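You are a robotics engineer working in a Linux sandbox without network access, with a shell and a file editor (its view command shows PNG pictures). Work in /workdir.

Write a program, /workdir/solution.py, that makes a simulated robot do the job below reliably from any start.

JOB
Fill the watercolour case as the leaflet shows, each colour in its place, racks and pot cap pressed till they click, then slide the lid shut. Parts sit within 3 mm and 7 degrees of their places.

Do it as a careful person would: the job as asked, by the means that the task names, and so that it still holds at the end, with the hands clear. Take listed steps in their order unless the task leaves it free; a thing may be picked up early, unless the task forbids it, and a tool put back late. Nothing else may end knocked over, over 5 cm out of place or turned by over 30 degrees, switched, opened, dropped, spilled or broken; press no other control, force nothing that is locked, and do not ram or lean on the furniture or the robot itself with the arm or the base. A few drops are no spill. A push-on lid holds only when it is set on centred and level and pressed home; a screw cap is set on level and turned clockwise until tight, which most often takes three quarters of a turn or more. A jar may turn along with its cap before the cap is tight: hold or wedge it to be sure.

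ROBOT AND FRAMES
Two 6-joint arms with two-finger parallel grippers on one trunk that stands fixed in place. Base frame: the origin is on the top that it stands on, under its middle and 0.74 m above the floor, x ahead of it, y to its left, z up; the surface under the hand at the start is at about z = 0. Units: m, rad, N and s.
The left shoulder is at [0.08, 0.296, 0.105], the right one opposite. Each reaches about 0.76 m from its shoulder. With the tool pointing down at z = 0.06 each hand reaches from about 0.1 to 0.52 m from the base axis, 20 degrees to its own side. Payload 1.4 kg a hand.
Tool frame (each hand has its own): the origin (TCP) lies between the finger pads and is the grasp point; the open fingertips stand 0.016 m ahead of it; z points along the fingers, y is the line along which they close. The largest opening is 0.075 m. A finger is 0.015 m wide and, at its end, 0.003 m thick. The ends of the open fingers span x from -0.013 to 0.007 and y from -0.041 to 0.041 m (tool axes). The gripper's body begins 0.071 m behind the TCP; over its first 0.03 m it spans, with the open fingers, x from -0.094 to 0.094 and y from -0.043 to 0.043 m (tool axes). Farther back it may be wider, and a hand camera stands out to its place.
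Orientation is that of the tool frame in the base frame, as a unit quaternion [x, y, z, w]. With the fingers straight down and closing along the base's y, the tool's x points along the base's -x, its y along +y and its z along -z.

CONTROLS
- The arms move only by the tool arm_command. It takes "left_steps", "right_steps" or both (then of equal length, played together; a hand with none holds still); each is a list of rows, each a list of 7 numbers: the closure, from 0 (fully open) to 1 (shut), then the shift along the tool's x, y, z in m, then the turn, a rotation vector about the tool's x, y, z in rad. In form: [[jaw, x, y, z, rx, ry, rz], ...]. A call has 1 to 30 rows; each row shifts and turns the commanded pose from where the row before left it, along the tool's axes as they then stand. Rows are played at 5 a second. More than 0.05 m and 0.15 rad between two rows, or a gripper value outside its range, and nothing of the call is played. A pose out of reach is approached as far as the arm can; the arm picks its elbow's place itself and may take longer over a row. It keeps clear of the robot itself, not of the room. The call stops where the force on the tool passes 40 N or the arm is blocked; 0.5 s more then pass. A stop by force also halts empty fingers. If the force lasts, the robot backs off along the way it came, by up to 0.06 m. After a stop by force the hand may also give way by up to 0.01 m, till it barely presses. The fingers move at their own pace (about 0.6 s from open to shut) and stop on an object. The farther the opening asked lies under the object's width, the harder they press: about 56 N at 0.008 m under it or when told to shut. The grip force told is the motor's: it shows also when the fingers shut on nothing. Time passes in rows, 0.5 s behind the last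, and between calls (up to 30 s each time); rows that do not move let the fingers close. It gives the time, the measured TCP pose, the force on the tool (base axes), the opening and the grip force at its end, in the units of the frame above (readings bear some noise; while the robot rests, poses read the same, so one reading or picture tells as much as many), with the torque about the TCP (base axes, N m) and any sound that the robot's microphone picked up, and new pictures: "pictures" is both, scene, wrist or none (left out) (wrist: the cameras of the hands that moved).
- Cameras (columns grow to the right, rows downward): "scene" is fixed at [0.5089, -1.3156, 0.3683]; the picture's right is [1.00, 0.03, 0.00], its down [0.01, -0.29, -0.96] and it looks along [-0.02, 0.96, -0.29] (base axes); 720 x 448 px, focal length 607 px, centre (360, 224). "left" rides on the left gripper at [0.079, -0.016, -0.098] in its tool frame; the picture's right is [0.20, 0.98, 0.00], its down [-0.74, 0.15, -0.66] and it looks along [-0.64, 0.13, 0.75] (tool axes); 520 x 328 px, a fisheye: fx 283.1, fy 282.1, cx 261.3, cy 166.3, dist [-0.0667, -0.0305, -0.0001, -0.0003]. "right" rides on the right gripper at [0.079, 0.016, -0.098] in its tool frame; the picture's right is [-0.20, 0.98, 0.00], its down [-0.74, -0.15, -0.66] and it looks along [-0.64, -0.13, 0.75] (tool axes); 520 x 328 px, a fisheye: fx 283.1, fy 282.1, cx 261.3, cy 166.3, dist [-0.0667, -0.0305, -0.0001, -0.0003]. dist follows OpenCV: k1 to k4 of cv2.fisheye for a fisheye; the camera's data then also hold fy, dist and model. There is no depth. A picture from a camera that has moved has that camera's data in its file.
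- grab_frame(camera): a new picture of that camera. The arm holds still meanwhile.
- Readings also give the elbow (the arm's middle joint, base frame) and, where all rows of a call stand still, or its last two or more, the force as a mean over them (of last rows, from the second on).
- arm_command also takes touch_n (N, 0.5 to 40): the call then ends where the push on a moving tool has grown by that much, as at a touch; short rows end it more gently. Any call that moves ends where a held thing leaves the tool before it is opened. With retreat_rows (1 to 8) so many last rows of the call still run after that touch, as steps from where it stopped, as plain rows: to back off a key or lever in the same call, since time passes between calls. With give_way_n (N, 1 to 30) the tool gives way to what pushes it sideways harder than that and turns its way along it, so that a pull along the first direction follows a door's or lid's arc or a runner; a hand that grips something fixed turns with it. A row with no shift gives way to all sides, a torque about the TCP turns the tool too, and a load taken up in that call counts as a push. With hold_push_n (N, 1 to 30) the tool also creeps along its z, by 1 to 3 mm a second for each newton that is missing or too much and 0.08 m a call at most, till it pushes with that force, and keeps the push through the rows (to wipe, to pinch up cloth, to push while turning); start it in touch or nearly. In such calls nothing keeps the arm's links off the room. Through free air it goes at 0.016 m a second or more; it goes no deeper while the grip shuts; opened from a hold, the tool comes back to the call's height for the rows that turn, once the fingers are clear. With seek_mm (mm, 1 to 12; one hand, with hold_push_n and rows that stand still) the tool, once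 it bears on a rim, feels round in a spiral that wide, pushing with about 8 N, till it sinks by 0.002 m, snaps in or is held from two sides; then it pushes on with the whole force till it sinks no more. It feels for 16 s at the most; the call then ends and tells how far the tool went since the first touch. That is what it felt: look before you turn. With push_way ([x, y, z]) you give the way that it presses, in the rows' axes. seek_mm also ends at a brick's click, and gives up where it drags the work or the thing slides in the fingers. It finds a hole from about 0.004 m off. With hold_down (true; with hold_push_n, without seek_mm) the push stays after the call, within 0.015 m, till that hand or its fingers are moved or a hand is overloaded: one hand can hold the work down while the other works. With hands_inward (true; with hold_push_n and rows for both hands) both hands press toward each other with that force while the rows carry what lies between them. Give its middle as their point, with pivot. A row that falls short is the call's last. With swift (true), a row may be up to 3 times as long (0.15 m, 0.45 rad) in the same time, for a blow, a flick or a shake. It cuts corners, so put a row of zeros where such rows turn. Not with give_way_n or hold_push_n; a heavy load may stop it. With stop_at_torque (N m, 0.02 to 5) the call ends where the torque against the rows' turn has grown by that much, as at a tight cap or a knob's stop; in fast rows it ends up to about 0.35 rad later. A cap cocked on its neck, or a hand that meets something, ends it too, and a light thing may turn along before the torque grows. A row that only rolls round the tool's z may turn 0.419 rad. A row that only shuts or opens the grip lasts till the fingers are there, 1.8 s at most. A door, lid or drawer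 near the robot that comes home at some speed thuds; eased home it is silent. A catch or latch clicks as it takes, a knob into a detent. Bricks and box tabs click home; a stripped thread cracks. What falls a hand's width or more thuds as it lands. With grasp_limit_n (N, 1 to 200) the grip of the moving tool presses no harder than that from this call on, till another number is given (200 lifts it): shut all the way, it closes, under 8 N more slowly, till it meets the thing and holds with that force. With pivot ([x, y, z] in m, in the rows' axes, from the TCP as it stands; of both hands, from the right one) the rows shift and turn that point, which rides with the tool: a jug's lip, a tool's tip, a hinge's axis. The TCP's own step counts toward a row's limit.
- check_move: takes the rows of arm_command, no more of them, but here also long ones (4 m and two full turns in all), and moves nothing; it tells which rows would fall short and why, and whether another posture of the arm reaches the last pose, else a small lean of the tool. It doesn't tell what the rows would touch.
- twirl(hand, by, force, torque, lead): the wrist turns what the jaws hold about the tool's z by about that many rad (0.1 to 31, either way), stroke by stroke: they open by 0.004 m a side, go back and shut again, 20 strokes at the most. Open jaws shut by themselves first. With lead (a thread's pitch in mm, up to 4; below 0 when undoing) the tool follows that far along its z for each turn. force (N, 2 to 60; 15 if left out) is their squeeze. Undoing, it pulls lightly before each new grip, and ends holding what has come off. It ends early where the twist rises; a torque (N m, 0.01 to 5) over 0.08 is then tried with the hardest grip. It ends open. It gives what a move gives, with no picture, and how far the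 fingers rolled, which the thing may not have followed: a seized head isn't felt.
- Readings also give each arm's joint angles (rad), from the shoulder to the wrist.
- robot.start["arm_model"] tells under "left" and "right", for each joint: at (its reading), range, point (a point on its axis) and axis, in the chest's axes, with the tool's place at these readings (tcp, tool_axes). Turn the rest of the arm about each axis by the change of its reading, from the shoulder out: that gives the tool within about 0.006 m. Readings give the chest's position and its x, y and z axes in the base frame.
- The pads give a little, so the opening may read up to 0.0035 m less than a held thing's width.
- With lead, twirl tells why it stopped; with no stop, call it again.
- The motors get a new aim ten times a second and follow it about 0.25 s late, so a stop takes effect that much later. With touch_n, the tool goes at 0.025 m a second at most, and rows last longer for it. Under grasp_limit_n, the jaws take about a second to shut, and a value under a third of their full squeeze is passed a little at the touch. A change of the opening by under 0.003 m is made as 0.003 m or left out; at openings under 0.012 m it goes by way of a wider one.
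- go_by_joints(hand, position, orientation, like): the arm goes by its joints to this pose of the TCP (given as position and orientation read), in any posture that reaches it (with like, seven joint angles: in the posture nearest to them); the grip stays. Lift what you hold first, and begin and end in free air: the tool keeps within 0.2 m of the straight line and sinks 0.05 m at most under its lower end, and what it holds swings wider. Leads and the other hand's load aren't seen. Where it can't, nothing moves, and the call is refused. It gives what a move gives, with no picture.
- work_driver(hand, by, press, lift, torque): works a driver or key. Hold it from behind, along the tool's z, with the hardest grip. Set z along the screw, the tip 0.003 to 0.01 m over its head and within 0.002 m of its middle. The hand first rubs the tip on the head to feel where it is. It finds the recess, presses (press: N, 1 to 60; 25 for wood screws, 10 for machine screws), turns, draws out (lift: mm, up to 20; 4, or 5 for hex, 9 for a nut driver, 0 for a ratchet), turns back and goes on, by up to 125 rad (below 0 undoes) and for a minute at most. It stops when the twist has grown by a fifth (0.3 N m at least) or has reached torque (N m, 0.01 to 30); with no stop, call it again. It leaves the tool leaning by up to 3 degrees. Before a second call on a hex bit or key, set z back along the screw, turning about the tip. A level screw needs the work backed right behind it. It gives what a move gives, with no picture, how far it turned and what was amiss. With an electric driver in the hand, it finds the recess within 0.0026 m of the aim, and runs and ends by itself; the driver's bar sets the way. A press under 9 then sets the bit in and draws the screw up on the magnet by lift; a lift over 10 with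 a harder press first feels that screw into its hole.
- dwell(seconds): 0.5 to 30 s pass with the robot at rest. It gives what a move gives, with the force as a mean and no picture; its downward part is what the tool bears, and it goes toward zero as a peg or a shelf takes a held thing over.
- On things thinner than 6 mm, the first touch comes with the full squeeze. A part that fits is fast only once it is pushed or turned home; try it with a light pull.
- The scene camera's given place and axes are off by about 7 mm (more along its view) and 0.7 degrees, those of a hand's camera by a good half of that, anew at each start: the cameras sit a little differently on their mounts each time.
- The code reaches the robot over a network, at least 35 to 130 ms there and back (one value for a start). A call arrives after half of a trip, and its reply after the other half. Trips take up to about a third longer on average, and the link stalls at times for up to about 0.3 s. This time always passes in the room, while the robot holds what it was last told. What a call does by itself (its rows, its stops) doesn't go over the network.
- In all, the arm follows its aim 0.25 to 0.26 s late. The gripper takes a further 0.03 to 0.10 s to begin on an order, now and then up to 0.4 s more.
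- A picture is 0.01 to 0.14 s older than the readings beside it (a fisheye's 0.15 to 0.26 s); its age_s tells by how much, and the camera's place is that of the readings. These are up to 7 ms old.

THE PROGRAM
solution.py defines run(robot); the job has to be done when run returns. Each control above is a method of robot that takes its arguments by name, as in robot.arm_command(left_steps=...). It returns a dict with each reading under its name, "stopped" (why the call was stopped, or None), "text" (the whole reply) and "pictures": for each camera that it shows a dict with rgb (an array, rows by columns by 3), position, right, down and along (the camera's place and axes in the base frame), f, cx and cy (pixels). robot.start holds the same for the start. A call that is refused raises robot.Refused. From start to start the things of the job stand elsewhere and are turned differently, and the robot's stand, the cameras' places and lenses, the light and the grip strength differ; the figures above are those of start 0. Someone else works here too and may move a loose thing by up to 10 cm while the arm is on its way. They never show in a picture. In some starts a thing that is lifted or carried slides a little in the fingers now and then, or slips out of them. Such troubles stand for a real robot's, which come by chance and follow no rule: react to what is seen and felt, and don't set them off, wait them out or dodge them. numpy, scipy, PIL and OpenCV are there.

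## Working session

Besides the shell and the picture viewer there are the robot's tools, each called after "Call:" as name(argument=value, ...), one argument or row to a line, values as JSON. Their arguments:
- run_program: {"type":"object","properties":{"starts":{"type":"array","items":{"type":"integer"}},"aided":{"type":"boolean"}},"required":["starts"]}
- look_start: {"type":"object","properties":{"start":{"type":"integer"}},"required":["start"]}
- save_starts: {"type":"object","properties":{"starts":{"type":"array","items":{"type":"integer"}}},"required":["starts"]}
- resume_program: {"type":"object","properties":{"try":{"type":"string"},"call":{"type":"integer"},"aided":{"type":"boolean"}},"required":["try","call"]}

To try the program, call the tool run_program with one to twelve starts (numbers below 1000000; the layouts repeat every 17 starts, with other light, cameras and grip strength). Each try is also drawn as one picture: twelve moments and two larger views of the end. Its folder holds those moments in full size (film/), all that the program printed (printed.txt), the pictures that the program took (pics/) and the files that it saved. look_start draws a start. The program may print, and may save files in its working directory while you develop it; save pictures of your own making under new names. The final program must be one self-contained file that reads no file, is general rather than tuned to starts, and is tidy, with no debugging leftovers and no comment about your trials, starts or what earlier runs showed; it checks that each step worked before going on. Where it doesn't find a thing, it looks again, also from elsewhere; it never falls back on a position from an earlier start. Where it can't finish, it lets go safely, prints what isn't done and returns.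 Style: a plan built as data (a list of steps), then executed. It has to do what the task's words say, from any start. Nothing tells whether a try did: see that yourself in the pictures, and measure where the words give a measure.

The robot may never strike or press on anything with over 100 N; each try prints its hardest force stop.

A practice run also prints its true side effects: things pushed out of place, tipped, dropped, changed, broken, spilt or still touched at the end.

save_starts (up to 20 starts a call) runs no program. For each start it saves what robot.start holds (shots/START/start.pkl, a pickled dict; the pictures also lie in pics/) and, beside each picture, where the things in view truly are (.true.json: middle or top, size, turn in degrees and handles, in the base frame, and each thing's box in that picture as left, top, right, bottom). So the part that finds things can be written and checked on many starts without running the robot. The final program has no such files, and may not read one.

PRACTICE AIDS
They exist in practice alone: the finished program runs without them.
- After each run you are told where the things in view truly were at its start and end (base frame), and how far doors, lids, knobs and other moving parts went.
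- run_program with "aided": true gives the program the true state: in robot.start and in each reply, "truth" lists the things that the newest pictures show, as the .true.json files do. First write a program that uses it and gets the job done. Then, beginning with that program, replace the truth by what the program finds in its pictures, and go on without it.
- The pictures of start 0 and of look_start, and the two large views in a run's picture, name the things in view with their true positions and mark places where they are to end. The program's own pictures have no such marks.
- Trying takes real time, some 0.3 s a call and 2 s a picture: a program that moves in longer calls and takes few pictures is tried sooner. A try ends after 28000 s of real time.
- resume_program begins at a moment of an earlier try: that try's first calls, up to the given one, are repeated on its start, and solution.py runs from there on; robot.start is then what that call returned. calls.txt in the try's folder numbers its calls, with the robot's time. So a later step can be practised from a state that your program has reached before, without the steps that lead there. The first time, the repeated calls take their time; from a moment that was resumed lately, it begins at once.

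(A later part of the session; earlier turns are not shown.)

```bash
cd /workdir && cat > e3.py <<'E'
from ed import *
cut('k_handler','''        room.lost = [part for part in room.lost if not any(''','''        if unclear:
''','''        unclear = [part for part in room.parts[len(known):] if part.score < 0.65]
        room.lost = [part for part in room.lost if not part.among([other for other in room.parts if other not in unclear])]
        unclear += [part for part in room.lost if within(part.middle, 0.17) and not part.among(room.parts, False)][-3:]
''')
sub('f_parts','''    def overlaps(self, other):''','''    def among(self, parts, by_count=True):
        """Whether this part, as it was seen before, is one of these: by its place, its paint, or since all of its kind are there."""
        alike = [other for other in parts if other.kind is self.kind]
        return by_count and len(alike) == self.kind.count or any(
            norm(other.middle - self.middle) < 0.03 or self.colour and other.colour == self.colour for other in alike)

    def overlaps(self, other):''')
E
python3 e3.py; grep -h "^[0-9]* case [01]" runs/06[23]*/notes.txt | sed 's/.*\[//; s/|.*//' | python3 -c "
import sys,numpy as np
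a=np.array([l.split() for l in sys.stdin],float);d=np.hypot(a[:,0],a[:,1]);print(len(d),np.percentile(d,[50,90,99]),np.sort(d)[-25:].round(1))"; sed -n '/def search/,/def recover/p' src/k_handler.py; ./build.sh dev.py x20.py; python3 t52.py 10 6 16
```

```text
1619 [1.34164079 3.0066428  7.0998993 ] [ 6.   6.   6.3  6.5  6.6  6.7  6.9  6.9  7.1  7.4  7.5  7.6  7.7  8.3
  8.5  9.   9.5  9.8 10.  11.2 11.2 11.7 12.  12.4 14.9]
    def search(self, middle=None):
        """Look anew at all that lies round a point, or on the whole table, and closely at what isn't clear."""
        room, views, case_views = self.room, [], []

        def within(points, radius):
            return norm(points[..., :2] - (points if middle is None else middle)[..., :2]) < radius

        points = bench_points(room, whole=True)
        points = points[within(points, 0.24)]
        reaches = np.array([norm(points[:, :2] - arm.root[:2]) - 0.12 * (arm is self.busy) for arm in self.hands])
        for arm in sorted(self.hands, key=lambda arm: arm is not self.busy):
            own = points[reaches.argmin(0) == self.hands.index(arm)]
            if len(own) > 8:
                self.use(arm)
                views += scan(room, arm, own, 3)
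        if within(room.case.middle, 0.17):
            room.put_case(relocate(room, room.case, views))
        for board in room.boards:
            if board.drags and within(board.middle, 0.17):
                board.T = relocate(room, board, views)
        if within(room.case.middle, 0.22):
            case_views = self.aligned(self.look_closely(apply(room.case.T, MM * np.array([[-60, 0, 25], [55, 0, 25]]))))
        held = [arm.held for arm in self.arms]
        known = [part for part in room.parts if part.seat is not None or part in held or not within(part.middle, 0.17)]
        room.lost += [part for part in room.parts if part not in known]
        room.parts = list(known)
        find_parts(room, views, points, case_views, 0.35)
        note("search", len(views), "views; found", [(p.colour or p.kind.name, round(p.score, 2)) for p in room.parts[len(known):]], len(room.parts))
        unclear = [part for part in room.parts[len(known):] if part.score < 0.65]
        room.lost = [part for part in room.lost if not part.among([other for other in room.parts if other not in unclear])]
        unclear += [part for part in room.lost if within(part.middle, 0.17) and not part.among(room.parts, False)][-3:]
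        if unclear:
            views += self.look_closely([part.middle for part in unclear if not room.case.covers(part)])
            room.parts = known
            find_parts(room, views, points, case_views)
            note("  again", [(p.colour or p.kind.name, round(p.score, 2)) for p in room.parts if p.seat is None], len(room.parts))

    def recover(self, everywhere):
10 54s 
   teal pan 2s: Dp(72,t14,g2.6) r0>0(0.0)
   brown pan 0s: Dp(84,t14,g2.1) r0>0(0.0)
   pot 9s: PINCH r47>0(4.2)/l0 r0>0(0.0)
   pot cap 2s: Dc(96,t50,g2.5) r37>37(1.1)/l0 r0>0(0.5)
   lid 16s: r0.74 rem7.7 Sc(47/47 t14 r0.40) Sb(9/9 t22 r0.53) Dl(96,t30,g2.6) r37>37(0.8)/l0 r0>0(0.0) e0.0
   put the board back 0s: Sb(9/9 t22 r0.44)
6 58s 
   purple pan 0s: Dp(84,t0,g2.4) r7>7(0.0)
   pot cap 2s: Dc(96,t50,g2.4) r44>45(1.4)/l0 r0>0(0.5)
   lid 13s: r0.68 rem4.2 Sc(54/54 t14 r0.37) Sb(14/14 t30 r0.57) r29>30(0.5)/l0 r7>7(0.0) e0.0
   put the board back 0s: Sb(14/14 t30 r0.42)
16 66s 
   outer well 9s: PINCH r57>0(4.9)/l0 r14>14(0.1)
   lid 18s: r0.67 rem4.0 Sc(42/45 t14 r0.35) Sc(5/5 t14 r0.44) Sb(14/14 t30 r0.56) r22>22(0.4)/l0 r7>7(0.0) e0.0
   put the board back 0s: Sb(14/14 t30 r0.41)
```

```bash
cd /workdir && cat x21.py; cat x20.py; ./build.sh dev.py x21.py; cp -r src bak/11_src
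```

```text
RESUME = None
def experiment(w):
    global QUIET
    QUIET = True
    for s in PLAN[1:15]: w.done[s.name] = None
    left = work(w)
    print("LEFT", [s.name for s in left][:2], "real %.0f" % (_time.time() - T0))
RESUME = None
def experiment(w):
    global QUIET
    QUIET = True
    left = work(w)
    print("LEFT", [s.name for s in left][:3], "calls", SPY.count, "clock", w.busy.reply.get("clock"), "real %.0f" % (_time.time() - T0))
```

Call:
run_program(
  starts=[69,78,84,86,95,101,85,97],
  aided=true,
)

```text
start 69: the program ran to its end; ended at 3320 s after 2020 calls; force stops 0; side effects: none; picture: runs/064_start69/film.png
truly, at the start (base frame, m): watercolour case middle [0.386, -0.365, 0.026], turned 29.0 degrees; paint pan middle [0.141, -0.054, 0.013], turned 134.0 degrees; paint pan middle [0.401, -0.018, 0.011], turned 112.0 degrees; paint pan middle [0.174, -0.086, 0.013], turned -141.0 degrees; paint pan middle [0.384, -0.127, 0.01], turned 61.0 degrees; paint pan middle [0.11, -0.178, 0.013], turned -142.0 degrees; paint pan middle [0.319, 0.061, 0.01], turned 45.0 degrees; paint pan middle [0.245, 0.094, 0.013], turned -80.0 degrees; paint pan middle [0.116, -0.361, 0.007], turned -34.0 degrees; paint pan middle [0.338, -0.147, 0.013], turned -176.0 degrees; mixing well middle [0.441, -0.592, 0.009], turned -121.0 degrees; mixing well middle [0.703, -0.658, 0.012], turned 138.0 degrees; rinsing pot middle [0.454, -0.706, 0.012], turned 125.0 degrees; travel brush middle [0.621, -0.54, 0.018], turned -45.0 degrees; sliding lid middle [0.741, -0.525, 0.025], turned 136.0 degrees; pan rack middle [0.308, -0.004, 0.011], turned -45.0 degrees
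truly, at the end (base frame, m): watercolour case middle [0.471, -0.717, 0.026], turned 134.0 degrees; paint pan middle [0.141, -0.054, 0.013], turned 134.0 degrees; paint pan middle [0.401, -0.018, 0.011], turned 112.0 degrees; paint pan middle [0.174, -0.086, 0.013], turned -141.0 degrees; paint pan middle [0.384, -0.127, 0.01], turned 61.0 degrees; paint pan middle [0.11, -0.178, 0.013], turned -142.0 degrees; paint pan middle [0.319, 0.061, 0.01], turned 45.0 degrees; paint pan middle [0.245, 0.094, 0.013], turned -80.0 degrees; paint pan middle [0.116, -0.361, 0.007], turned -34.0 degrees; paint pan middle [0.338, -0.147, 0.013], turned -176.0 degrees; mixing well middle [0.448, -0.65, 0.021], turned -31.0 degrees; mixing well middle [0.422, -0.622, 0.021], turned 41.0 degrees; rinsing pot middle [0.393, -0.676, 0.024], turned -137.0 degrees; travel brush middle [0.5, -0.746, 0.031], turned 134.0 degrees; sliding lid middle [0.443, -0.688, 0.053], turned 134.0 degrees; pan rack middle [0.308, -0.004, 0.011], turned -45.0 degrees
pot cap: the pot cap is not to be seen in its seat
pot cap: the pot cap is not to be seen in its seat
pot cap: the pot cap was not found
pot cap: the pot cap was not found
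pot cap: the pot cap was not found
pot cap: the pot cap was not found
pot cap: the pot cap was not found
pot cap: the pot cap was not found
pot cap: the pot cap was not found
shut the lid: the case is not where it was
LEFT [] real 2356

start 78: the program ran to its end; ended at 2223 s after 1357 calls; force stops 0; side effects: none; picture: runs/064_start78/film.png
truly, at the start (base frame, m): watercolour case middle [0.374, -0.371, 0.026], turned 59.0 degrees; paint pan middle [0.121, -0.162, 0.013], turned -10.0 degrees; paint pan middle [0.382, -0.049, 0.013], turned 47.0 degrees; paint pan middle [0.105, -0.076, 0.013], turned 2.0 degrees; paint pan middle [0.338, -0.013, 0.013], turned -78.0 degrees; paint pan middle [0.204, -0.104, 0.013], turned 56.0 degrees; paint pan middle [0.139, -0.224, 0.011], turned -62.0 degrees; paint pan middle [0.159, -0.019, 0.013], turned -50.0 degrees; paint pan middle [0.125, -0.348, 0.007], turned 108.0 degrees; paint pan middle [0.281, -0.177, 0.013], turned -45.0 degrees; mixing well middle [0.51, -0.483, 0.015], turned -118.0 degrees; mixing well middle [0.554, -0.593, 0.015], turned -63.0 degrees; rinsing pot middle [0.601, -0.754, 0.012], turned -72.0 degrees; travel brush middle [0.609, -0.521, 0.018], turned -46.0 degrees; sliding lid middle [0.778, -0.49, 0.023], turned 102.0 degrees; pan rack middle [0.241, 0.087, 0.011], turned -22.0 degrees
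truly, at the end (base frame, m): watercolour case middle [0.374, -0.371, 0.026], turned 59.0 degrees; paint pan middle [0.121, -0.162, 0.013], turned -10.0 degrees; paint pan middle [0.382, -0.049, 0.013], turned 47.0 degrees; paint pan middle [0.105, -0.076, 0.013], turned 2.0 degrees; paint pan middle [0.338, -0.013, 0.013], turned -78.0 degrees; paint pan middle [-0.019, -0.171, 0.007], turned 40.0 degrees; paint pan middle [0.204, -0.104, 0.013], turned 56.0 degrees; paint pan middle [0.139, -0.224, 0.011], turned -62.0 degrees; paint pan middle [0.159, -0.019, 0.013], turned -50.0 degrees; paint pan middle [0.125, -0.348, 0.007], turned 108.0 degrees; paint pan middle [0.281, -0.177, 0.013], turned -45.0 degrees; mixing well middle [0.433, -0.332, 0.021], turned 89.0 degrees; mixing well middle [0.452, -0.299, 0.021], turned 25.0 degrees; rinsing pot middle [0.393, -0.286, 0.024], turned -153.0 degrees; travel brush middle [0.594, -0.501, 0.018], turned -51.0 degrees; sliding lid middle [0.769, -0.486, 0.023], turned 103.0 degrees
pot cap: the cap is not where it was
pot cap: the cap is not where it was
pot cap: the cap is not where it was
click the pot cap: there was no click
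pot cap: the pot cap is not to be seen in its seat
click the pot cap: there was no click
pot cap: the pot cap is not to be seen in its seat
pot cap: the pot cap is not to be seen in its seat
pot cap: the pot cap is not to be seen in its seat
pot cap: the pot cap is not to be seen in its seat
pot cap: the pot cap is not to be seen in its seat
pot cap: the pot cap is not to be seen in its seat
pot cap: the pot cap is not to be seen in its seat
pot cap: the pot cap is not to be seen in its seat
LEFT ['pot cap', 'click the pot cap'] real 1598

start 84: the program ran to its end; ended at 1534 s after 837 calls; force stops 0; side effects: none; picture: runs/064_start84/film.png
truly, at the start (base frame, m): watercolour case middle [0.316, -0.392, 0.026], turned 50.0 degrees; paint pan middle [0.174, -0.298, 0.007], turned -163.0 degrees; paint pan middle [0.268, 0.035, 0.013], turned -88.0 degrees; paint pan middle [0.134, -0.03, 0.013], turned -45.0 degrees; paint pan middle [0.12, -0.11, 0.013], turned 121.0 degrees; paint pan middle [0.246, 0.137, 0.007], turned -131.0 degrees; paint pan middle [0.064, -0.153, 0.007], turned 44.0 degrees; paint pan middle [0.221, -0.116, 0.013], turned 57.0 degrees; paint pan middle [0.16, -0.197, 0.013], turned 66.0 degrees; paint pan middle [0.34, -0.163, 0.012], turned -176.0 degrees; mixing well middle [0.705, -0.644, 0.012], turned 60.0 degrees; mixing well middle [0.583, -0.551, 0.015], turned -174.0 degrees; rinsing pot middle [0.505, -0.584, 0.016], turned 42.0 degrees; travel brush middle [0.622, -0.533, 0.018], turned -46.0 degrees; sliding lid middle [0.7, -0.457, 0.025], turned -46.0 degrees; pan rack middle [0.363, -0.045, 0.011], turned 145.0 degrees
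truly, at the end (base frame, m): watercolour case middle [0.43, -0.68, 0.026], turned 132.0 degrees; paint pan middle [0.158, -0.304, 0.007], turned 163.0 degrees; paint pan middle [0.267, 0.035, 0.013], turned -90.0 degrees; paint pan middle [0.131, -0.027, 0.013], turned -46.0 degrees; paint pan middle [0.115, -0.106, 0.013], turned 120.0 degrees; paint pan middle [0.246, 0.137, 0.007], turned -131.0 degrees; paint pan middle [0.064, -0.153, 0.007], turned 44.0 degrees; paint pan middle [0.216, -0.114, 0.013], turned 56.0 degrees; paint pan middle [0.153, -0.194, 0.013], turned 65.0 degrees; paint pan middle [0.337, -0.164, 0.011], turned -171.0 degrees; mixing well middle [0.383, -0.584, 0.021], turned -129.0 degrees; mixing well middle [0.408, -0.612, 0.021], turned -99.0 degrees; rinsing pot middle [0.353, -0.637, 0.024], turned -127.0 degrees; travel brush middle [0.457, -0.71, 0.031], turned 132.0 degrees; sliding lid middle [0.428, -0.677, 0.053], turned -48.0 degrees; pan rack middle [0.359, -0.046, 0.011], turned 144.0 degrees
outer well: the well is not where it was
outer well: the well is not where it was
outer well: the well was not gripped
pot cap: the cap is not where it was
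pot cap: the cap is not where it was
LEFT [] real 1169

start 86: the program ran to its end; ended at 1197 s after 621 calls; force stops 0; side effects: none; picture: runs/064_start86/film.png
truly, at the start (base frame, m): watercolour case middle [0.386, -0.365, 0.026], turned 29.0 degrees; paint pan middle [0.141, -0.054, 0.013], turned 134.0 degrees; paint pan middle [0.401, -0.018, 0.011], turned 112.0 degrees; paint pan middle [0.174, -0.086, 0.013], turned -141.0 degrees; paint pan middle [0.384, -0.127, 0.01], turned 61.0 degrees; paint pan middle [0.11, -0.178, 0.013], turned -142.0 degrees; paint pan middle [0.319, 0.061, 0.01], turned 45.0 degrees; paint pan middle [0.245, 0.094, 0.013], turned -80.0 degrees; paint pan middle [0.116, -0.361, 0.007], turned -34.0 degrees; paint pan middle [0.338, -0.147, 0.013], turned -176.0 degrees; mixing well middle [0.441, -0.592, 0.009], turned -121.0 degrees; mixing well middle [0.703, -0.658, 0.012], turned 138.0 degrees; rinsing pot middle [0.454, -0.706, 0.012], turned 125.0 degrees; travel brush middle [0.621, -0.54, 0.018], turned -45.0 degrees; sliding lid middle [0.741, -0.525, 0.025], turned 136.0 degrees; pan rack middle [0.308, -0.004, 0.011], turned -45.0 degrees
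truly, at the end (base frame, m): watercolour case middle [0.459, -0.709, 0.026], turned 134.0 degrees; paint pan middle [0.141, -0.054, 0.013], turned 134.0 degrees; paint pan middle [0.401, -0.018, 0.011], turned 112.0 degrees; paint pan middle [0.174, -0.086, 0.013], turned -141.0 degrees; paint pan middle [0.384, -0.127, 0.01], turned 61.0 degrees; paint pan middle [0.11, -0.178, 0.013], turned -142.0 degrees; paint pan middle [0.319, 0.061, 0.01], turned 45.0 degrees; paint pan middle [0.245, 0.094, 0.013], turned -80.0 degrees; paint pan middle [0.116, -0.361, 0.007], turned -34.0 degrees; paint pan middle [0.338, -0.147, 0.013], turned -176.0 degrees; mixing well middle [0.436, -0.642, 0.021], turned -31.0 degrees; mixing well middle [0.41, -0.614, 0.021], turned 28.0 degrees; rinsing pot middle [0.381, -0.668, 0.024], turned -135.0 degrees; travel brush middle [0.486, -0.737, 0.031], turned 133.0 degrees; sliding lid middle [0.442, -0.691, 0.053], turned 133.0 degrees; pan rack middle [0.308, -0.004, 0.011], turned -45.0 degrees
outer well: the well did not come along
outer well: the well did not come along
LEFT [] real 917

start 95: the program ran to its end; ended at 886 s after 477 calls; force stops 0; side effects: none; picture: runs/064_start95/film.png
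truly, at the start (base frame, m): watercolour case middle [0.374, -0.371, 0.026], turned 59.0 degrees; paint pan middle [0.121, -0.162, 0.013], turned -10.0 degrees; paint pan middle [0.382, -0.049, 0.013], turned 47.0 degrees; paint pan middle [0.105, -0.076, 0.013], turned 2.0 degrees; paint pan middle [0.338, -0.013, 0.013], turned -78.0 degrees; paint pan middle [0.204, -0.104, 0.013], turned 56.0 degrees; paint pan middle [0.139, -0.224, 0.011], turned -62.0 degrees; paint pan middle [0.159, -0.019, 0.013], turned -50.0 degrees; paint pan middle [0.125, -0.348, 0.007], turned 108.0 degrees; paint pan middle [0.281, -0.177, 0.013], turned -45.0 degrees; mixing well middle [0.51, -0.483, 0.015], turned -118.0 degrees; mixing well middle [0.554, -0.593, 0.015], turned -63.0 degrees; rinsing pot middle [0.601, -0.754, 0.012], turned -72.0 degrees; travel brush middle [0.609, -0.521, 0.018], turned -46.0 degrees; sliding lid middle [0.778, -0.49, 0.023], turned 102.0 degrees; pan rack middle [0.241, 0.087, 0.011], turned -22.0 degrees
truly, at the end (base frame, m): watercolour case middle [0.425, -0.696, 0.026], turned 132.0 degrees; paint pan middle [0.121, -0.162, 0.013], turned -10.0 degrees; paint pan middle [0.382, -0.049, 0.013], turned 47.0 degrees; paint pan middle [0.105, -0.076, 0.013], turned 2.0 degrees; paint pan middle [0.338, -0.013, 0.013], turned -78.0 degrees; paint pan middle [0.204, -0.104, 0.013], turned 56.0 degrees; paint pan middle [0.139, -0.224, 0.011], turned -62.0 degrees; paint pan middle [0.159, -0.019, 0.013], turned -50.0 degrees; paint pan middle [0.125, -0.348, 0.007], turned 108.0 degrees; paint pan middle [0.281, -0.177, 0.013], turned -45.0 degrees; mixing well middle [0.404, -0.628, 0.021], turned 160.0 degrees; mixing well middle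 [0.379, -0.599, 0.021], turned 89.0 degrees; travel brush middle [0.45, -0.725, 0.031], turned 132.0 degrees; sliding lid middle [0.422, -0.693, 0.053], turned 132.0 degrees; pan rack middle [0.241, 0.087, 0.011], turned -22.0 degrees; pan rack middle [0.308, -0.11, 0.011], turned -52.0 degrees
pot cap: the cap is not where it was
LEFT [] real 689

start 101: the program ran to its end; ended at 1662 s after 928 calls; force stops 0; side effects: none; picture: runs/064_start101/film.png
truly, at the start (base frame, m): watercolour case middle [0.316, -0.392, 0.026], turned 50.0 degrees; paint pan middle [0.174, -0.298, 0.007], turned -163.0 degrees; paint pan middle [0.268, 0.035, 0.013], turned -88.0 degrees; paint pan middle [0.134, -0.03, 0.013], turned -45.0 degrees; paint pan middle [0.12, -0.11, 0.013], turned 121.0 degrees; paint pan middle [0.246, 0.137, 0.007], turned -131.0 degrees; paint pan middle [0.064, -0.153, 0.007], turned 44.0 degrees; paint pan middle [0.221, -0.116, 0.013], turned 57.0 degrees; paint pan middle [0.16, -0.197, 0.013], turned 66.0 degrees; paint pan middle [0.34, -0.163, 0.012], turned -176.0 degrees; mixing well middle [0.705, -0.644, 0.012], turned 60.0 degrees; mixing well middle [0.583, -0.551, 0.015], turned -174.0 degrees; rinsing pot middle [0.505, -0.584, 0.016], turned 42.0 degrees; travel brush middle [0.622, -0.533, 0.018], turned -46.0 degrees; sliding lid middle [0.7, -0.457, 0.025], turned -46.0 degrees; pan rack middle [0.363, -0.045, 0.011], turned 145.0 degrees
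truly, at the end (base frame, m): watercolour case middle [0.491, -0.753, 0.026], turned 133.0 degrees; paint pan middle [0.174, -0.298, 0.007], turned -163.0 degrees; paint pan middle [0.268, 0.035, 0.013], turned -88.0 degrees; paint pan middle [-0.027, -0.22, 0.007], turned 36.0 degrees; paint pan middle [0.134, -0.03, 0.013], turned -45.0 degrees; paint pan middle [0.119, -0.11, 0.013], turned 121.0 degrees; paint pan middle [0.246, 0.137, 0.007], turned -131.0 degrees; paint pan middle [0.064, -0.153, 0.007], turned 44.0 degrees; paint pan middle [0.221, -0.116, 0.013], turned 57.0 degrees; paint pan middle [0.16, -0.197, 0.013], turned 66.0 degrees; paint pan middle [0.34, -0.163, 0.012], turned -176.0 degrees; mixing well middle [0.443, -0.658, 0.021], turned -71.0 degrees; mixing well middle [0.469, -0.685, 0.021], turned -7.0 degrees; rinsing pot middle [0.414, -0.711, 0.024], turned 148.0 degrees; travel brush middle [0.52, -0.782, 0.031], turned 133.0 degrees; sliding lid middle [0.434, -0.692, 0.053], turned -47.0 degrees
outer well: the well did not come along
pot: the pot is not where it was
pot cap: the cap is not where it was
brush: the hand did not get to the brush
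brush: the hand did not get to the brush
shut the lid: the case is not where it was
shut the lid: the lid is not where it was
shut the lid: the case is not where it was
LEFT [] real 1236

start 85: the program ran to its end; ended at 828 s after 435 calls; force stops 0; side effects: none; picture: runs/064_start85/film.png
truly, at the start (base frame, m): watercolour case middle [0.394, -0.317, 0.026], turned 71.0 degrees; paint pan middle [0.171, -0.229, 0.013], turned 55.0 degrees; paint pan middle [0.207, -0.104, 0.013], turned -45.0 degrees; paint pan middle [0.194, -0.061, 0.013], turned 137.0 degrees; paint pan middle [0.209, -0.199, 0.013], turned -113.0 degrees; paint pan middle [0.206, 0.014, 0.013], turned 133.0 degrees; paint pan middle [0.161, -0.294, 0.007], turned -25.0 degrees; paint pan middle [0.255, 0.076, 0.013], turned 75.0 degrees; paint pan middle [0.156, -0.003, 0.013], turned -171.0 degrees; mixing well middle [0.504, -0.503, 0.015], turned -45.0 degrees; mixing well middle [0.708, -0.622, 0.015], turned 32.0 degrees; rinsing pot middle [0.52, -0.76, 0.012], turned -139.0 degrees; travel brush middle [0.621, -0.54, 0.018], turned -45.0 degrees; sliding lid middle [0.698, -0.462, 0.025], turned -45.0 degrees; pan rack middle [0.308, -0.004, 0.011], turned -45.0 degrees; pan rack middle [0.257, -0.054, 0.011], turned -45.0 degrees
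truly, at the end (base frame, m): watercolour case middle [0.427, -0.707, 0.026], turned 129.0 degrees; paint pan middle [0.171, -0.229, 0.013], turned 55.0 degrees; paint pan middle [0.207, -0.104, 0.013], turned -45.0 degrees; paint pan middle [0.051, -0.128, 0.012], turned -8.0 degrees; paint pan middle [0.194, -0.061, 0.013], turned 137.0 degrees; paint pan middle [0.209, -0.199, 0.013], turned -113.0 degrees; paint pan middle [0.206, 0.014, 0.013], turned 133.0 degrees; paint pan middle [0.161, -0.294, 0.007], turned -25.0 degrees; paint pan middle [0.255, 0.076, 0.013], turned 75.0 degrees; paint pan middle [0.109, -0.178, 0.013], turned -159.0 degrees; paint pan middle [0.156, -0.003, 0.013], turned -171.0 degrees; mixing well middle [0.409, -0.638, 0.021], turned 9.0 degrees; mixing well middle [0.385, -0.608, 0.021], turned -63.0 degrees; rinsing pot middle [0.353, -0.66, 0.024], turned -78.0 degrees; travel brush middle [0.453, -0.739, 0.031], turned 130.0 degrees; sliding lid middle [0.425, -0.703, 0.053], turned -51.0 degrees
pot: the right arm was held up: stopped in row 7 (right hand): the held thing left the tool; the commanded pose is now the measured one
LEFT [] real 651

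start 97: the program ran to its end; ended at 837 s after 444 calls; force stops 0; side effects: none; picture: runs/064_start97/film.png
truly, at the start (base frame, m): watercolour case middle [0.333, -0.402, 0.026], turned 131.0 degrees; paint pan middle [0.032, -0.117, 0.01], turned 48.0 degrees; paint pan middle [0.382, 0.007, 0.01], turned -100.0 degrees; paint pan middle [0.134, -0.262, 0.007], turned -52.0 degrees; paint pan middle [0.252, -0.066, 0.013], turned -24.0 degrees; paint pan middle [0.144, -0.183, 0.013], turned -29.0 degrees; paint pan middle [0.325, -0.051, 0.013], turned 118.0 degrees; paint pan middle [0.106, -0.137, 0.013], turned -161.0 degrees; paint pan middle [0.219, 0.014, 0.013], turned -7.0 degrees; paint pan middle [0.117, -0.03, 0.013], turned -113.0 degrees; paint pan middle [0.281, -0.177, 0.013], turned -45.0 degrees; mixing well middle [0.482, -0.511, 0.015], turned 104.0 degrees; mixing well middle [0.549, -0.582, 0.015], turned 134.0 degrees; rinsing pot middle [0.627, -0.711, 0.016], turned -155.0 degrees; travel brush middle [0.621, -0.54, 0.018], turned -45.0 degrees; sliding lid middle [0.714, -0.455, 0.025], turned -35.0 degrees
truly, at the end (base frame, m): watercolour case middle [0.44, -0.7, 0.026], turned 133.0 degrees; paint pan middle [0.032, -0.117, 0.01], turned 48.0 degrees; paint pan middle [0.382, 0.007, 0.01], turned -100.0 degrees; paint pan middle [0.134, -0.262, 0.007], turned -52.0 degrees; paint pan middle [0.252, -0.066, 0.013], turned -24.0 degrees; paint pan middle [0.144, -0.183, 0.013], turned -29.0 degrees; paint pan middle [0.325, -0.051, 0.013], turned 118.0 degrees; paint pan middle [0.106, -0.137, 0.013], turned -161.0 degrees; paint pan middle [0.219, 0.014, 0.013], turned -7.0 degrees; paint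 pan middle [0.117, -0.03, 0.013], turned -113.0 degrees; paint pan middle [0.281, -0.177, 0.013], turned -45.0 degrees; mixing well middle [0.419, -0.633, 0.021], turned -32.0 degrees; mixing well middle [0.393, -0.605, 0.021], turned 116.0 degrees; rinsing pot middle [0.363, -0.658, 0.024], turned -63.0 degrees; travel brush middle [0.469, -0.73, 0.031], turned 133.0 degrees; sliding lid middle [0.437, -0.698, 0.053], turned -47.0 degrees
LEFT [] real 675
```

```bash
cd /workdir && for r in 86 69 101; do echo "--- $r"; n=$(grep -n "RISE" runs/064_start$r/notes.txt | tail -1 | cut -d: -f1); sed -n "$((n-5)),\$p" runs/064_start$r/notes.txt | grep -v "relocate\|find_box\|EXC\|settle" | cut -c1-150 | head -32; done
```

```text
--- 86
555 lead [114.3  68.8  -2.6] [120.1  70.   -1.6] T(242.0 -1.5 53.0 y-1 t0) [-2.5  3.6 -1.4]
556 lead [104.3  68.8  -2.6] [107.3  70.6  -0.9] T(228.6 -2.6 53.0 y-2 t0) [-1.7  3.3 -2.3]
557 lead [40.  69.6 -0.4] [47.2 67.2 -0.9] T(198.8 -1.5 55.0 y0 t1) [-3.7  4.  -3.5]
558 lead [47.2 67.2  7.1] [46.6 66.2  1.1] T(196.6 -2.2 53.0 y-1 t0) [ 5.1 -4.5 -1.3]
559 lead [47.2 67.2 -2.9] [46.  66.5  0.1] T(196.6 -2.2 52.0 y-1 t0) [ 3.5 -4.   0.8]
559 RISE 1.0
563 STEP shut the lid s22 854s
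566 case 0.73 n 256 [8.3 0.8 0.2 | -0.6 0.5 1.3]
566 spot lid None ['0.84'] [-1.6 3.4 -2.8 | -1.1 -0.3 -0.4] tilt 1
566 LID [170.7 -0.7 -2.8 | 1.4 0.4 179.6] T(196.6 -2.2 51.0 y-1 t1)
566 == slide lid right 17
569 spot lid None ['0.88'] [0.9 -0.3 -2.4 | -1.5 0.0 -1.0] tilt 1
571 spot lid None ['0.84'] [-0.5 -0.1 0.0 | 0.0 -0.3 0.0] tilt 1
571 miss [-0.4 -1.1 -0.2]
572 gap 13.5 56.9 [-0.5 -0.7 -0. ]
574 slid [-3.2 4.0 4.1 | 0.3 0.8 0.1] [-6.3  5.8  0.9]
580 case 0.78 n 92 [1.2 -0.9 1.4 | -0.0 -0.0 0.1]
580 spot lid None ['0.85'] [1.1 -0.7 -0.4 | -0.3 0.3 -0.8] tilt 0
580 LID [-1.3 -0.4 -1.8 | 0.1 -0.7 179.2] T(24.8 -0.3 53.0 y-1 t0)
580 STEP put the board back s23 876s
580 == slide board right 15
584 miss [ 1.1  1.9 -0.7]
585 gap 17.9 57.0 [ 1.3  1.2 -0.5]
587 slid [8.7 -4.3 1.7 | -1.7 -2.2 0.1] [-9.4  4.2 -3.2]
619 search 9 views; found [] 18
619 BOARD [7.3 -2.1 0.0 | 0.0 0.0 0.0]
619 STEP take the hands away s24 914s
--- 69
1911 lead [114.   67.4  -2.9] [126.   69.3  -0.9] T(249.0 1.6 57.0 y0 t2) [-7.   5.3  1.8]
1913 lead [104.   67.4  -2.9] [107.6  69.3  -0.2] T(228.6 -2.6 52.0 y-2 t1) [-3.5  3.5 -1.8]
1914 lead [40.  68.3  0.3] [53.  66.  -0.7] T(213.6 -0.5 57.0 y0 t2) [-5.2  6.5 -3.2]
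1915 lead [53.  66.   7.3] [54.6 66.6  1.6] T(213.6 -1.9 54.0 y-1 t0) [ 3.  -5.6 -2.3]
1916 lead [53.  66.  -2.7] [52.7 65.3  0.4] T(212.2 -2.0 51.0 y-1 t1) [ 2.8 -4.   0.8]
1916 RISE 1.1
1920 STEP shut the lid s22 2274s
1923 case 0.73 n 307 [-6.3 13.7 0.7 | -0.1 1.2 1.4]
1923 TROUBLE shut the lid the case is not where it was t9 2275s
1955 case 0.63 n 245 [8.8 -3.7 2.3 | -0.4 0.5 1.3]
1955 case 0.60 n 255 [0.6 -0.2 -1.2 | -0.7 0.8 -0.1]
1955 case 0.76 n 187 [-0.3 2.7 1.1 | -0.4 0.6 0.2]
1955 case 0.71 n 200 [-13.1 13.7 1.8 | 0.1 0.1 -0.3]
1955 search 6 views; found [] 18
1955 STEP shut the lid None
1958 case 0.77 n 96 [0.4 0.4 -0.7 | -0.5 0.6 0.4]
1958 spot lid None ['0.69'] [12.4 -8.1 -3.7 | -1.5 -0.2 -1.3] tilt 2
1958 LID [158.7 -2.8 -3.1 | 2.1 -0.3 178.7] T(212.2 -2.0 50.0 y-1 t2)
1958 == slide lid right 16
1961 spot lid None ['0.92'] [1.5 1.9 -3.4 | -1.8 -0.8 -1.5] tilt 2
1963 spot lid None ['0.83'] [0.2 0.0 -0.2 | -0.4 0.2 0.0] tilt 2
1963 miss [-0.3 -1.6 -1. ]
1964 gap 13.3 57.2 [-0.6 -1.  -0.7]
1966 slid [-6.0 4.8 4.3 | 0.2 1.2 0.1] [-6.1  5.2  1.8]
1972 case 0.64 n 129 [3.1 -4.7 1.3 | -0.9 0.2 0.0]
1972 spot lid None ['0.84'] [-2.9 3.9 -1.2 | -0.7 1.3 -1.0] tilt 1
1972 LID [5.3 -0.1 -2.4 | -1.5 -1.0 179.0] T(55.2 -0.5 53.0 y0 t0)
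1972 == slide lid right 3
1975 spot lid None ['0.88'] [-1.4 2.7 1.0 | -1.0 0.5 -0.9] tilt 1
1977 spot lid None ['0.86'] [0.8 -0.8 -0.9 | 0.0 0.1 -0.1] tilt 1
1977 miss [-0.7 -1.3 -3.1]
1979 gap 13.3 57.1 [-1.7 -0.9  0.1]
--- 101
705 lead [113.7  72.   -1.8] [117.5  72.3  -0.8] T(240.3 0.5 52.0 y0 t0) [-2.5  3.5 -2.7]
706 lead [103.7  72.   -1.8] [108.4  73.4  -0.1] T(231.1 -4.9 53.0 y-2 t0) [-3.4  2.3 -1.6]
707 lead [-20.   72.4   0.4] [-10.3  68.9   0.6] T(208.0 0.2 56.0 y-1 t2) [-3.2  5.9 -3.5]
708 lead [-10.3  68.9   8.6] [-8.4 68.8  0.7] T(207.4 -2.0 55.0 y-2 t1) [ 5.  -6.1 -2.2]
709 lead [-10.3  68.9  -1.4] [-8.4 68.5  0.6] T(207.4 -2.0 53.0 y-2 t0) [ 4.1 -4.4  0.9]
709 RISE 0.1
713 STEP shut the lid s22 1056s
716 case 0.65 n 255 [10.3 -7.4 -0.1 | -0.5 1.1 2.7]
716 spot lid None ['0.83'] [-4.4 11.6 -4.0 | -1.4 0.7 -2.7] tilt 2
716 LID [121.4 -3.9 -4.6 | 1.4 -0.5 177.3] T(207.4 -2.0 50.0 y-2 t2)
716 == slide lid right 13
719 spot lid None ['0.87'] [2.9 2.5 -2.5 | -1.7 -0.4 -2.6] tilt 2
721 spot lid None ['0.82'] [0.7 -0.3 0.3 | -0.4 -0.1 -0.1] tilt 2
721 miss [ 2.  -1.6 -2.2]
722 gap 13.7 55.9 [ 2.1 -1.5 -2.1]
723 slid [-3.9 2.0 5.2 | 0.3 0.7 1.4] [-6.8  5.2 -0.3]
729 case 0.54 n 119 [10.7 -14.3 -4.8 | -0.8 -0.3 0.5]
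729 TROUBLE shut the lid the case is not where it was t5 1075s
752 case 0.80 n 140 [-3.1 1.6 3.5 | -0.4 0.2 0.7]
752 case 0.96 n 89 [2.3 1.1 0.9 | -0.3 0.5 -0.1]
752 search 5 views; found [] 18
752 STEP shut the lid None
755 case 0.70 n 113 [-2.0 1.2 1.6 | 0.7 0.5 0.6]
755 spot lid None ['0.35'] [7.4 -7.2 1.6 | -0.2 1.0 -0.0] tilt 1
755 TROUBLE shut the lid the lid is not where it was t6 1097s
856 case 0.76 n 123 [16.3 -14.2 -4.9 | 0.4 0.6 0.5]
856 TROUBLE shut the lid the case is not where it was t7 1175s
884 case 0.62 n 141 [-5.4 6.4 1.1 | 0.8 0.2 0.1]
884 case 0.68 n 107 [8.5 -11.0 1.0 | -0.7 -0.1 0.8]
884 search 7 views; found [] 18
884 STEP shut the lid None
887 case 0.64 n 113 [0.7 2.4 3.2 | 0.3 -0.2 -0.5]
```

```bash
cd /workdir && sed -i 's/^\( *\)print(\[v\[.call.\] for v in V\])/\1pass/' vw.py; tail -5 vw.py; sed -n '/^def sweep/,/^def /p' src/c_scene.py; sed -n '/^def case_wire/,/^def /p;/^CASE_WALLS/,/^$/p;/^def lid_wire/,/^def /p' src/b_vision.py; python3 t112.py 064_start86:566 064_start86:580 064_start101:716 064_start101:729 064_start101:755 064_start95:$(grep " LID " runs/064_start95/notes.txt | tail -1 | cut -d' ' -f1) >/dev/null
```

```text
            if v.e['held']: overlay(im,v,KN[v.e['held']].wire,v.tool@v.e['hold'],a.s,(255,0,255))
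            overlay(im,v,case_wire,v.e['case'],a.s,(0,255,255))
        if a.z: im=crop(im,v,apply(v.tool,(0,0,.016)),a.z,a.s).copy()
        cv2.putText(im,str(c),(4,16),0,.55,(0,255,255),2);ims.append(im)
    sheet(ims,a.c)
def sweep(view, wire_of, T, reach, turn, size):
    """Of the level shifts up to reach and the turns up to turn degrees of a thing this size, the one on most edges."""
    wire = wire_of(apply(inv(T), view.eye), T[2, :3])
    wire = wire[::1 + len(wire) // 200]
    ahead, behind_it = (view.project(apply(T, wire[:, :3] + way * wire[:, 3:6])) for way in (1e-4, -1e-4))
    across = 2 * unit(ahead - behind_it)[:, ::-1] * (1, -1)
    sign, base = (wire[:, 6] == BRIGHT) * 1.0 - (wire[:, 6] == DARK), pose(T[:3, 3])

    def contrast(poses):
        pixels = view.project(apply(poses @ inv(base) @ T, wire[:, :3]))
        rise = sample(view.tone, pixels + across) - sample(view.tone, pixels - across)
        rise = np.where(sign, sign * rise.mean(-1), norm(rise) / np.sqrt(3)).clip(0)
        return np.where(view.sees(pixels), rise / (rise + 0.6), 0.2).sum(-1)

    best, _ = best_place(contrast, base, around(reach, 0.0012), around(reach, 0.0012), around(turn, 0.0015 / size / DEG))
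    return best @ inv(base) @ T


def quad_marks(corners):
CASE_WALLS = [((-CASE_LENGTH, INNER_WIDTH, 0), (CASE_LENGTH, CASE_WIDTH, CASE_HEIGHT)),
              ((-CASE_LENGTH, -CASE_WIDTH, 0), (CASE_LENGTH, -INNER_WIDTH, CASE_HEIGHT)),
              ((-CASE_LENGTH, -CASE_WIDTH, 0), (-INNER_LENGTH, CASE_WIDTH, CASE_HEIGHT)),
              ((INNER_LENGTH, -CASE_WIDTH, 0), (CASE_LENGTH, CASE_WIDTH, SILL)),
              ((-CASE_LENGTH, -CASE_WIDTH, 0), (CASE_LENGTH, CASE_WIDTH, FLOOR)),
              ((DECK_EDGE, -CASE_WIDTH, 0), (CASE_LENGTH, CASE_WIDTH, DECK))]
BOARD_SIZE, BOARD_HEIGHT = (154, 129.5), 6
LEAFLET_WIDTH, LEAFLET_TOP = 211.5, (146, 266)

def case_wire(eye, up=UP):
    seats = [ring(19.5, DECK, DARK, *POT_SEAT)] + [ring(16.5, DECK, DARK, *seat) for seat in WELL_SEATS]
    mouth = CASE_MOUTH.copy()
    inside = facing(mouth, eye)     # there the groove's lower edge shows better than the rim
    mouth[inside, 2], mouth[inside, 6] = MM * GROOVE[0], DARK
    wire = np.vstack([CASE_EDGES, mouth] + seats)
    return wire[~behind(wire[:, :3], eye, CASE_WALLS)]


def board_outline(eye, up=UP):
def lid_wire(eye, up=UP):
    """The clear lid shows by its handle and a white band, which from afar is a mere line."""
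    band = [loop(rectangle(*LID_BAND, LID[2]), LINE)]
    if norm(eye) < 0.22:
        band = [loop(rectangle(*np.add(LID_BAND, 1.65 * side), LID[2])[::side], BRIGHT) for side in (1, -1)]
    return np.vstack(band + [loop(rectangle(*HANDLE), ANY, 2)])


# A finger's outline in mm from its pad: down the outer front edge, over the tip, up the back of the pad.
FINGER_EDGES = np.array([[[7, 21.6, -45], [7, 7.45, -11.1]], [[7, 7.45, -11.1], [7, 2.8, 15]],
                         [[7, 2.5, 16], [7, 0, 16]], [[-13.7, 0, 5], [-39, 0, -33]]])


def finger_wire(gap, eye):
```

View /workdir/pics/a.png

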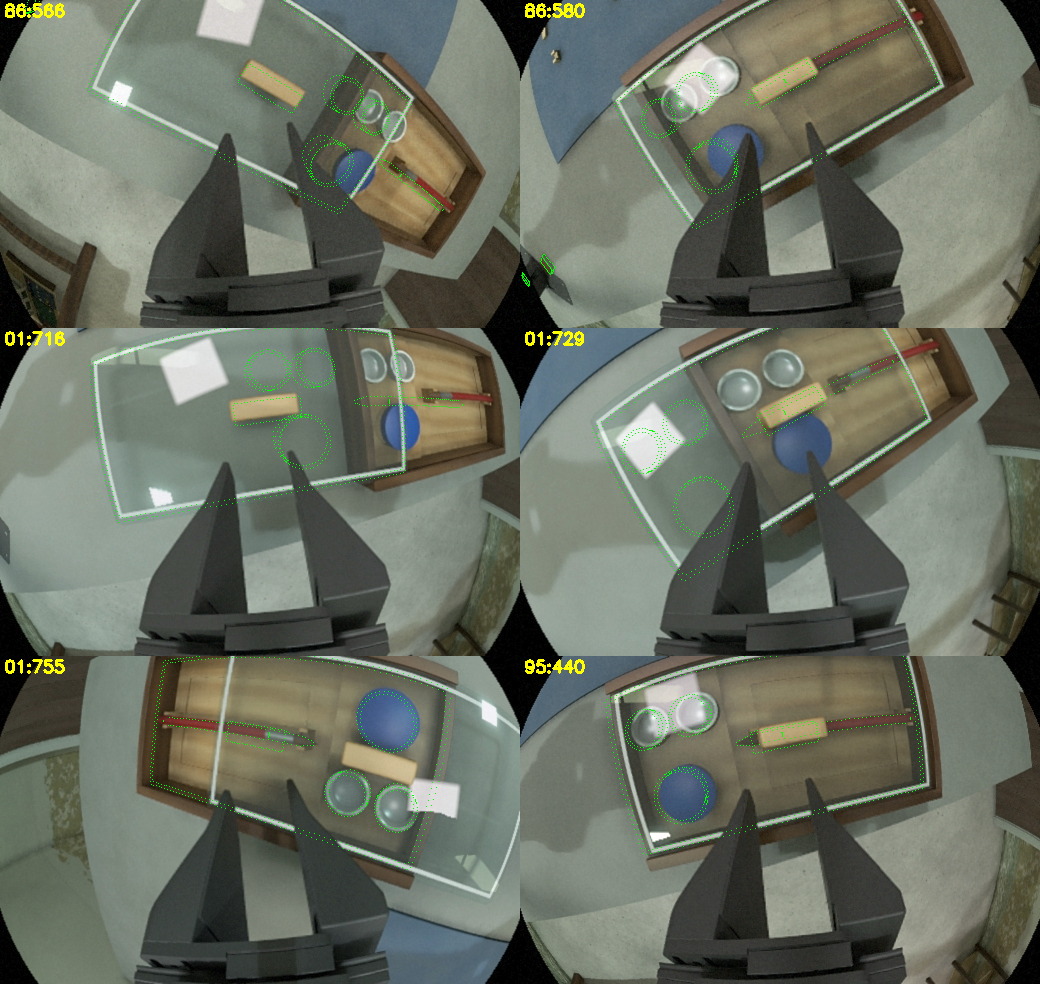

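```bash
cd /workdir && sed -n '/^def level(/,/^def /p;/^def levelled/,/^def /p;/^def flat/,/^def /p' src/a_geometry.py; sed -n '/^def best_place/,/^def /p' src/c_scene.py; sed -n 1,30p vw.py; sed -n '/^def truth/,$p' dev.py; sed -n '/^def fit/,/^def /p' src/b_vision.py
```

```text
def flat(x, y, yaw, z=0.0):
    return shift(x, y, z) @ rot_z(yaw)


def inv(T):
def level(T, z=0.0):
    return flat(*T[:2, 3], yaw_of(T), z)


def levelled(T):
def levelled(T):
    """T turned the short way so that one of its axes stands upright."""
    axis = np.abs(T[2, :3]).argmax()
    way = np.cross(T[:3, axis] * np.sign(T[2, axis]), UP)
    return nudge(T, np.r_[0, 0, 0, unit(way) * np.arcsin(norm(way))])


def wrap(angle, period=2 * np.pi):
def best_place(score_of, T, xs, ys, degrees):
    """Of the shifts and turns of T, the pose that scores best, and its score."""
    poses = T @ flat(*combinations(xs, ys, np.multiply(degrees, DEG)))
    scores = np.concatenate([score_of(poses[first:first + 4000]) for first in range(0, len(poses), 4000)])
    return poses[scores.argmax()], scores.max()


def around(reach, step):
# vw.py RUN [-s scale] [-c cols] [-z half] [-n] calls... : logged views with overlays -> pics/a.png
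from dbg import *
KN={k.name:k for k in KINDS}
def rundir(r): return r if '/' in str(r) else sorted(glob.glob('/workdir/runs/%s*'%r))[0]
def views_of(r):
    L=pickle.load(open(rundir(r)+'/log.pkl','rb'));out={}
    for e in L['views']:
        v=View(dict(rgb=e['rgb'] if e['rgb'].ndim==3 else cv2.imdecode(e['rgb'],1),f=e['focal'][0],fy=e['focal'][1],cx=e['centre'][0],cy=e['centre'][1],dist=e['dist'],position=e['T'][:3,3],right=e['T'][:3,0],down=e['T'][:3,1],along=e['T'][:3,2]))
        v.balance(e['gain']);v.blocked=np.unpackbits(e['blocked'])[:v.blocked.size].reshape(v.blocked.shape)>0;v.tool,v.gap,v.e=e['tool'],e['gap'],e;out[e['call']]=v
    return out,L['log']
def crop(im,v,p,half,sc):
    u,r=(v.project(p)*sc).astype(int);h=int(half*sc);u=np.clip(u,h,im.shape[1]-h);r=np.clip(r,min(h,im.shape[0]//2),im.shape[0]-min(h,im.shape[0]//2))
    return im[max(r-h,0):r+h,u-h:u+h]
if __name__=='__main__':
    import argparse
    ap=argparse.ArgumentParser();ap.add_argument('run');ap.add_argument('calls',nargs='*',type=int);ap.add_argument('-s',type=float,default=1);ap.add_argument('-c',type=int,default=2);ap.add_argument('-z',type=int,default=0);ap.add_argument('-n',action='store_true')
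    a=ap.parse_intermixed_args();V,_=views_of(a.run);print(list(V));ims=[]
    for c in a.calls or V:
        v=V[c];im=canvas(v,a.s,.8)
        if not a.n:
            for k,T,col in v.e['parts']:
                if k!=v.e['held'] or norm(T[:3,3]-(v.tool@v.e['hold'])[:3,3])>.2: overlay(im,v,KN[k].wire,T,a.s)
            if v.e['held']: overlay(im,v,KN[v.e['held']].wire,v.tool@v.e['hold'],a.s,(255,0,255))
            overlay(im,v,case_wire,v.e['case'],a.s,(0,255,255))
        if a.z: im=crop(im,v,apply(v.tool,(0,0,.016)),a.z,a.s).copy()
        cv2.putText(im,str(c),(4,16),0,.55,(0,255,255),2);ims.append(im)
    sheet(ims,a.c)
def truth(name, near=None):
    """the true place of a thing in the case's frame (mm), from the latest reply that lists both"""
    L = [e[3]['truth'] for e in SPY.log if e[3].get('truth')]
    if not L: return None
    cases = [t for l in L for t in l if t['name'] == 'watercolour case']
    if not cases: return None
    C = flat(*cases[-1]['centre'][:2], cases[-1]['yaw'] * DEG)
    out = [(apply(inv(C), np.array(t['centre'])) / MM, wrap(t['yaw'] - cases[-1]['yaw'], 180), t['tilt']) for t in L[-1] if name in t['name']]
    if near is not None: out = sorted(out, key=lambda o: norm(o[0][:2] - np.array(near)[:2]))[:1]
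    return ' '.join('T(%.1f %.1f %.1f y%d t%d)' % (*(o[0] - (0 if near is None else np.array(near))), o[1], o[2]) for o in out)
def fit(view, wire_of, T, spread, reaches=(8, 5, 3, 2), paint=None, blocked=None, hidden=None, start=None):
    """The pose near T at which a wire lies on the picture's edges.

    spread holds the doubt in T as six deviations or as a covariance, both for a nudge.
    """
    blocked = view.blocked if blocked is None else blocked
    prior = np.diag(1 / np.square(spread)) if np.ndim(spread) == 1 else np.linalg.inv(spread)
    now = T if start is None else start
    for reach in np.repeat(reaches, 2):
        wire = wire_of(apply(inv(now), view.eye), now[2, :3])
        points = apply(now, wire[:, :3])
        pixels = view.project(points)
        shown = view.sees(pixels, blocked)
        if hidden is not None:
            shown &= ~hidden(points, view.eye)
        if shown.sum() < 6:
            return Fit(now, 0.0, 0, np.zeros((6, 6)))
        wire, points, pixels = wire[shown], points[shown], pixels[shown]
        slopes = np.stack([view.project(points + 1e-5 * e) - pixels for e in np.eye(3)], 2) / 1e-5
        tangents = unit(np.einsum("nij,nj->ni", slopes, wire[:, 3:6] @ now[:3, :3].T))
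        normals = tangents[:, ::-1] * (1, -1)
        across = np.einsum("ni,nij->nj", normals, slopes)
        J = np.c_[across, np.cross(points - now[:3, 3], across)]
        offsets, strengths = edge_strength(view, pixels, normals, wire[:, 6], reach + 1, blocked, paint)
        step, rows, moved = np.zeros(6), np.arange(len(J)), between(T, now)
        for _ in range(5):
            misses = offsets - (J @ step)[:, None]
            weights = strengths * np.exp(-0.5 * (misses / (reach / 2.5)) ** 2)
            best = weights.argmax(1)
            weight = weights[rows, best] / (0.3 + 0.1 * reach) ** 2
            info = J.T @ (J * weight[:, None])
            step = np.linalg.solve(info + prior, J.T @ (weight * offsets[rows, best]) - prior @ moved)
        now = nudge(now, step)
    return Fit(now, float(weights[rows, best].mean()), len(J), info)
```

```bash
cd /workdir && cat > e4.py <<'E'
from ed import *
sub('c_scene','''    """Of the level shifts up to reach and the turns up to turn degrees of a thing this size, the one on most edges."""''',
'''    """Of the level shifts up to reach, lengthwise and across, and the turns up to turn degrees of a thing this size, the one on most edges."""''')
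sub('c_scene','''(wire[:, 6] == DARK), pose(T[:3, 3])''','''(wire[:, 6] == DARK), level(T, T[2, 3])''')
sub('c_scene','''around(reach, 0.0012), around(reach, 0.0012), around(turn''','''*(around(far, 0.0012) for far in np.broadcast_to(reach, 2)), around(turn''')
E
python3 e4.py; ./build.sh dev.py x21.py; sed -n '/^def yaw_of/,/^def /p' src/a_geometry.py; cat > t122.py <<'E'
from dl import *
import re
for f in sorted(glob.glob('runs/06[2-4]_start*/notes.txt')):
    r=f.split('/')[1]; L=[l for l in open(f) if re.match(r'\d+ LID ',l)]
    if not L: continue
    V,_=views_of(r); w=loadck(r,'s22'); room=w.room; out=r
    for l in L:
        c=int(l.split()[0]); v=V[c]; m=re.search(r'T\((\S+)',l); true=float(m.group(1)) if m else np.nan
        case=v.e['case']; lid=[T for k,T,_ in v.e['parts'] if k=='lid'][0]
        seated=[p for p in room.parts if p.seat is not None and p.kind.name!='lid']
        def wire(eye,up):
            W=[lib.case_wire(eye)]
            for p in seated:
                if p.kind.name in os.environ.get('K','well cap'):
                    x=p.kind.upper_wire(apply(inv(p.seat),eye)); x=np.c_[apply(p.seat,x[:,:3]),x[:,3:6]@p.seat[:3,:3].T,x[:,6]]
                    W.append(x[~lib.behind(x[:,:3],eye,lib.CASE_WALLS[:4])])
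            return np.vstack(W)
        t=time.time()
        C=lib.sweep(v,wire,case,(0.14,0.012),4,0.1); F=lib.fit(v,wire,C,(0.003,0.003,0.003,0.01,0.01,0.02),(6,4,2.5))
        D=lib.sweep(v,lib.lid_wire,lid,(0.14,0.012),4,0.1); G=lib.fit(v,lib.lid_wire,D,(0.003,0.003,0.003,0.01,0.01,0.02),(6,4,2.5))
        old=float(re.search(r'\[(\S+)',l).group(1))+3.5
        out+=' | true %.0f old %+.1f new %+.1f (%.2f %.2f)'%(true,old-true,(inv(F.T)@G.T)[0,3]/MM-true,F.score,G.score)
    print(out,'%.1fs'%(time.time()-t),flush=True)
E
python3 t122.py
```

```text
def yaw_of(T):
    return heading(T[..., 0])


def tilt_of(T):Traceback (most recent call last):
  File "/workdir/t122.py", line 19, in <module>
    C=lib.sweep(v,wire,case,(0.14,0.012),4,0.1); F=lib.fit(v,wire,C,(0.003,0.003,0.003,0.01,0.01,0.02),(6,4,2.5))
  File "/workdir/lib.py", line 722, in sweep
    wire = wire_of(apply(inv(T), view.eye), T[2, :3])
  File "/workdir/t122.py", line 14, in wire
    if p.kind.name in os.environ.get('K','well cap'):
                      ^^
NameError: name 'os' is not defined. Did you forget to import 'os'?
```

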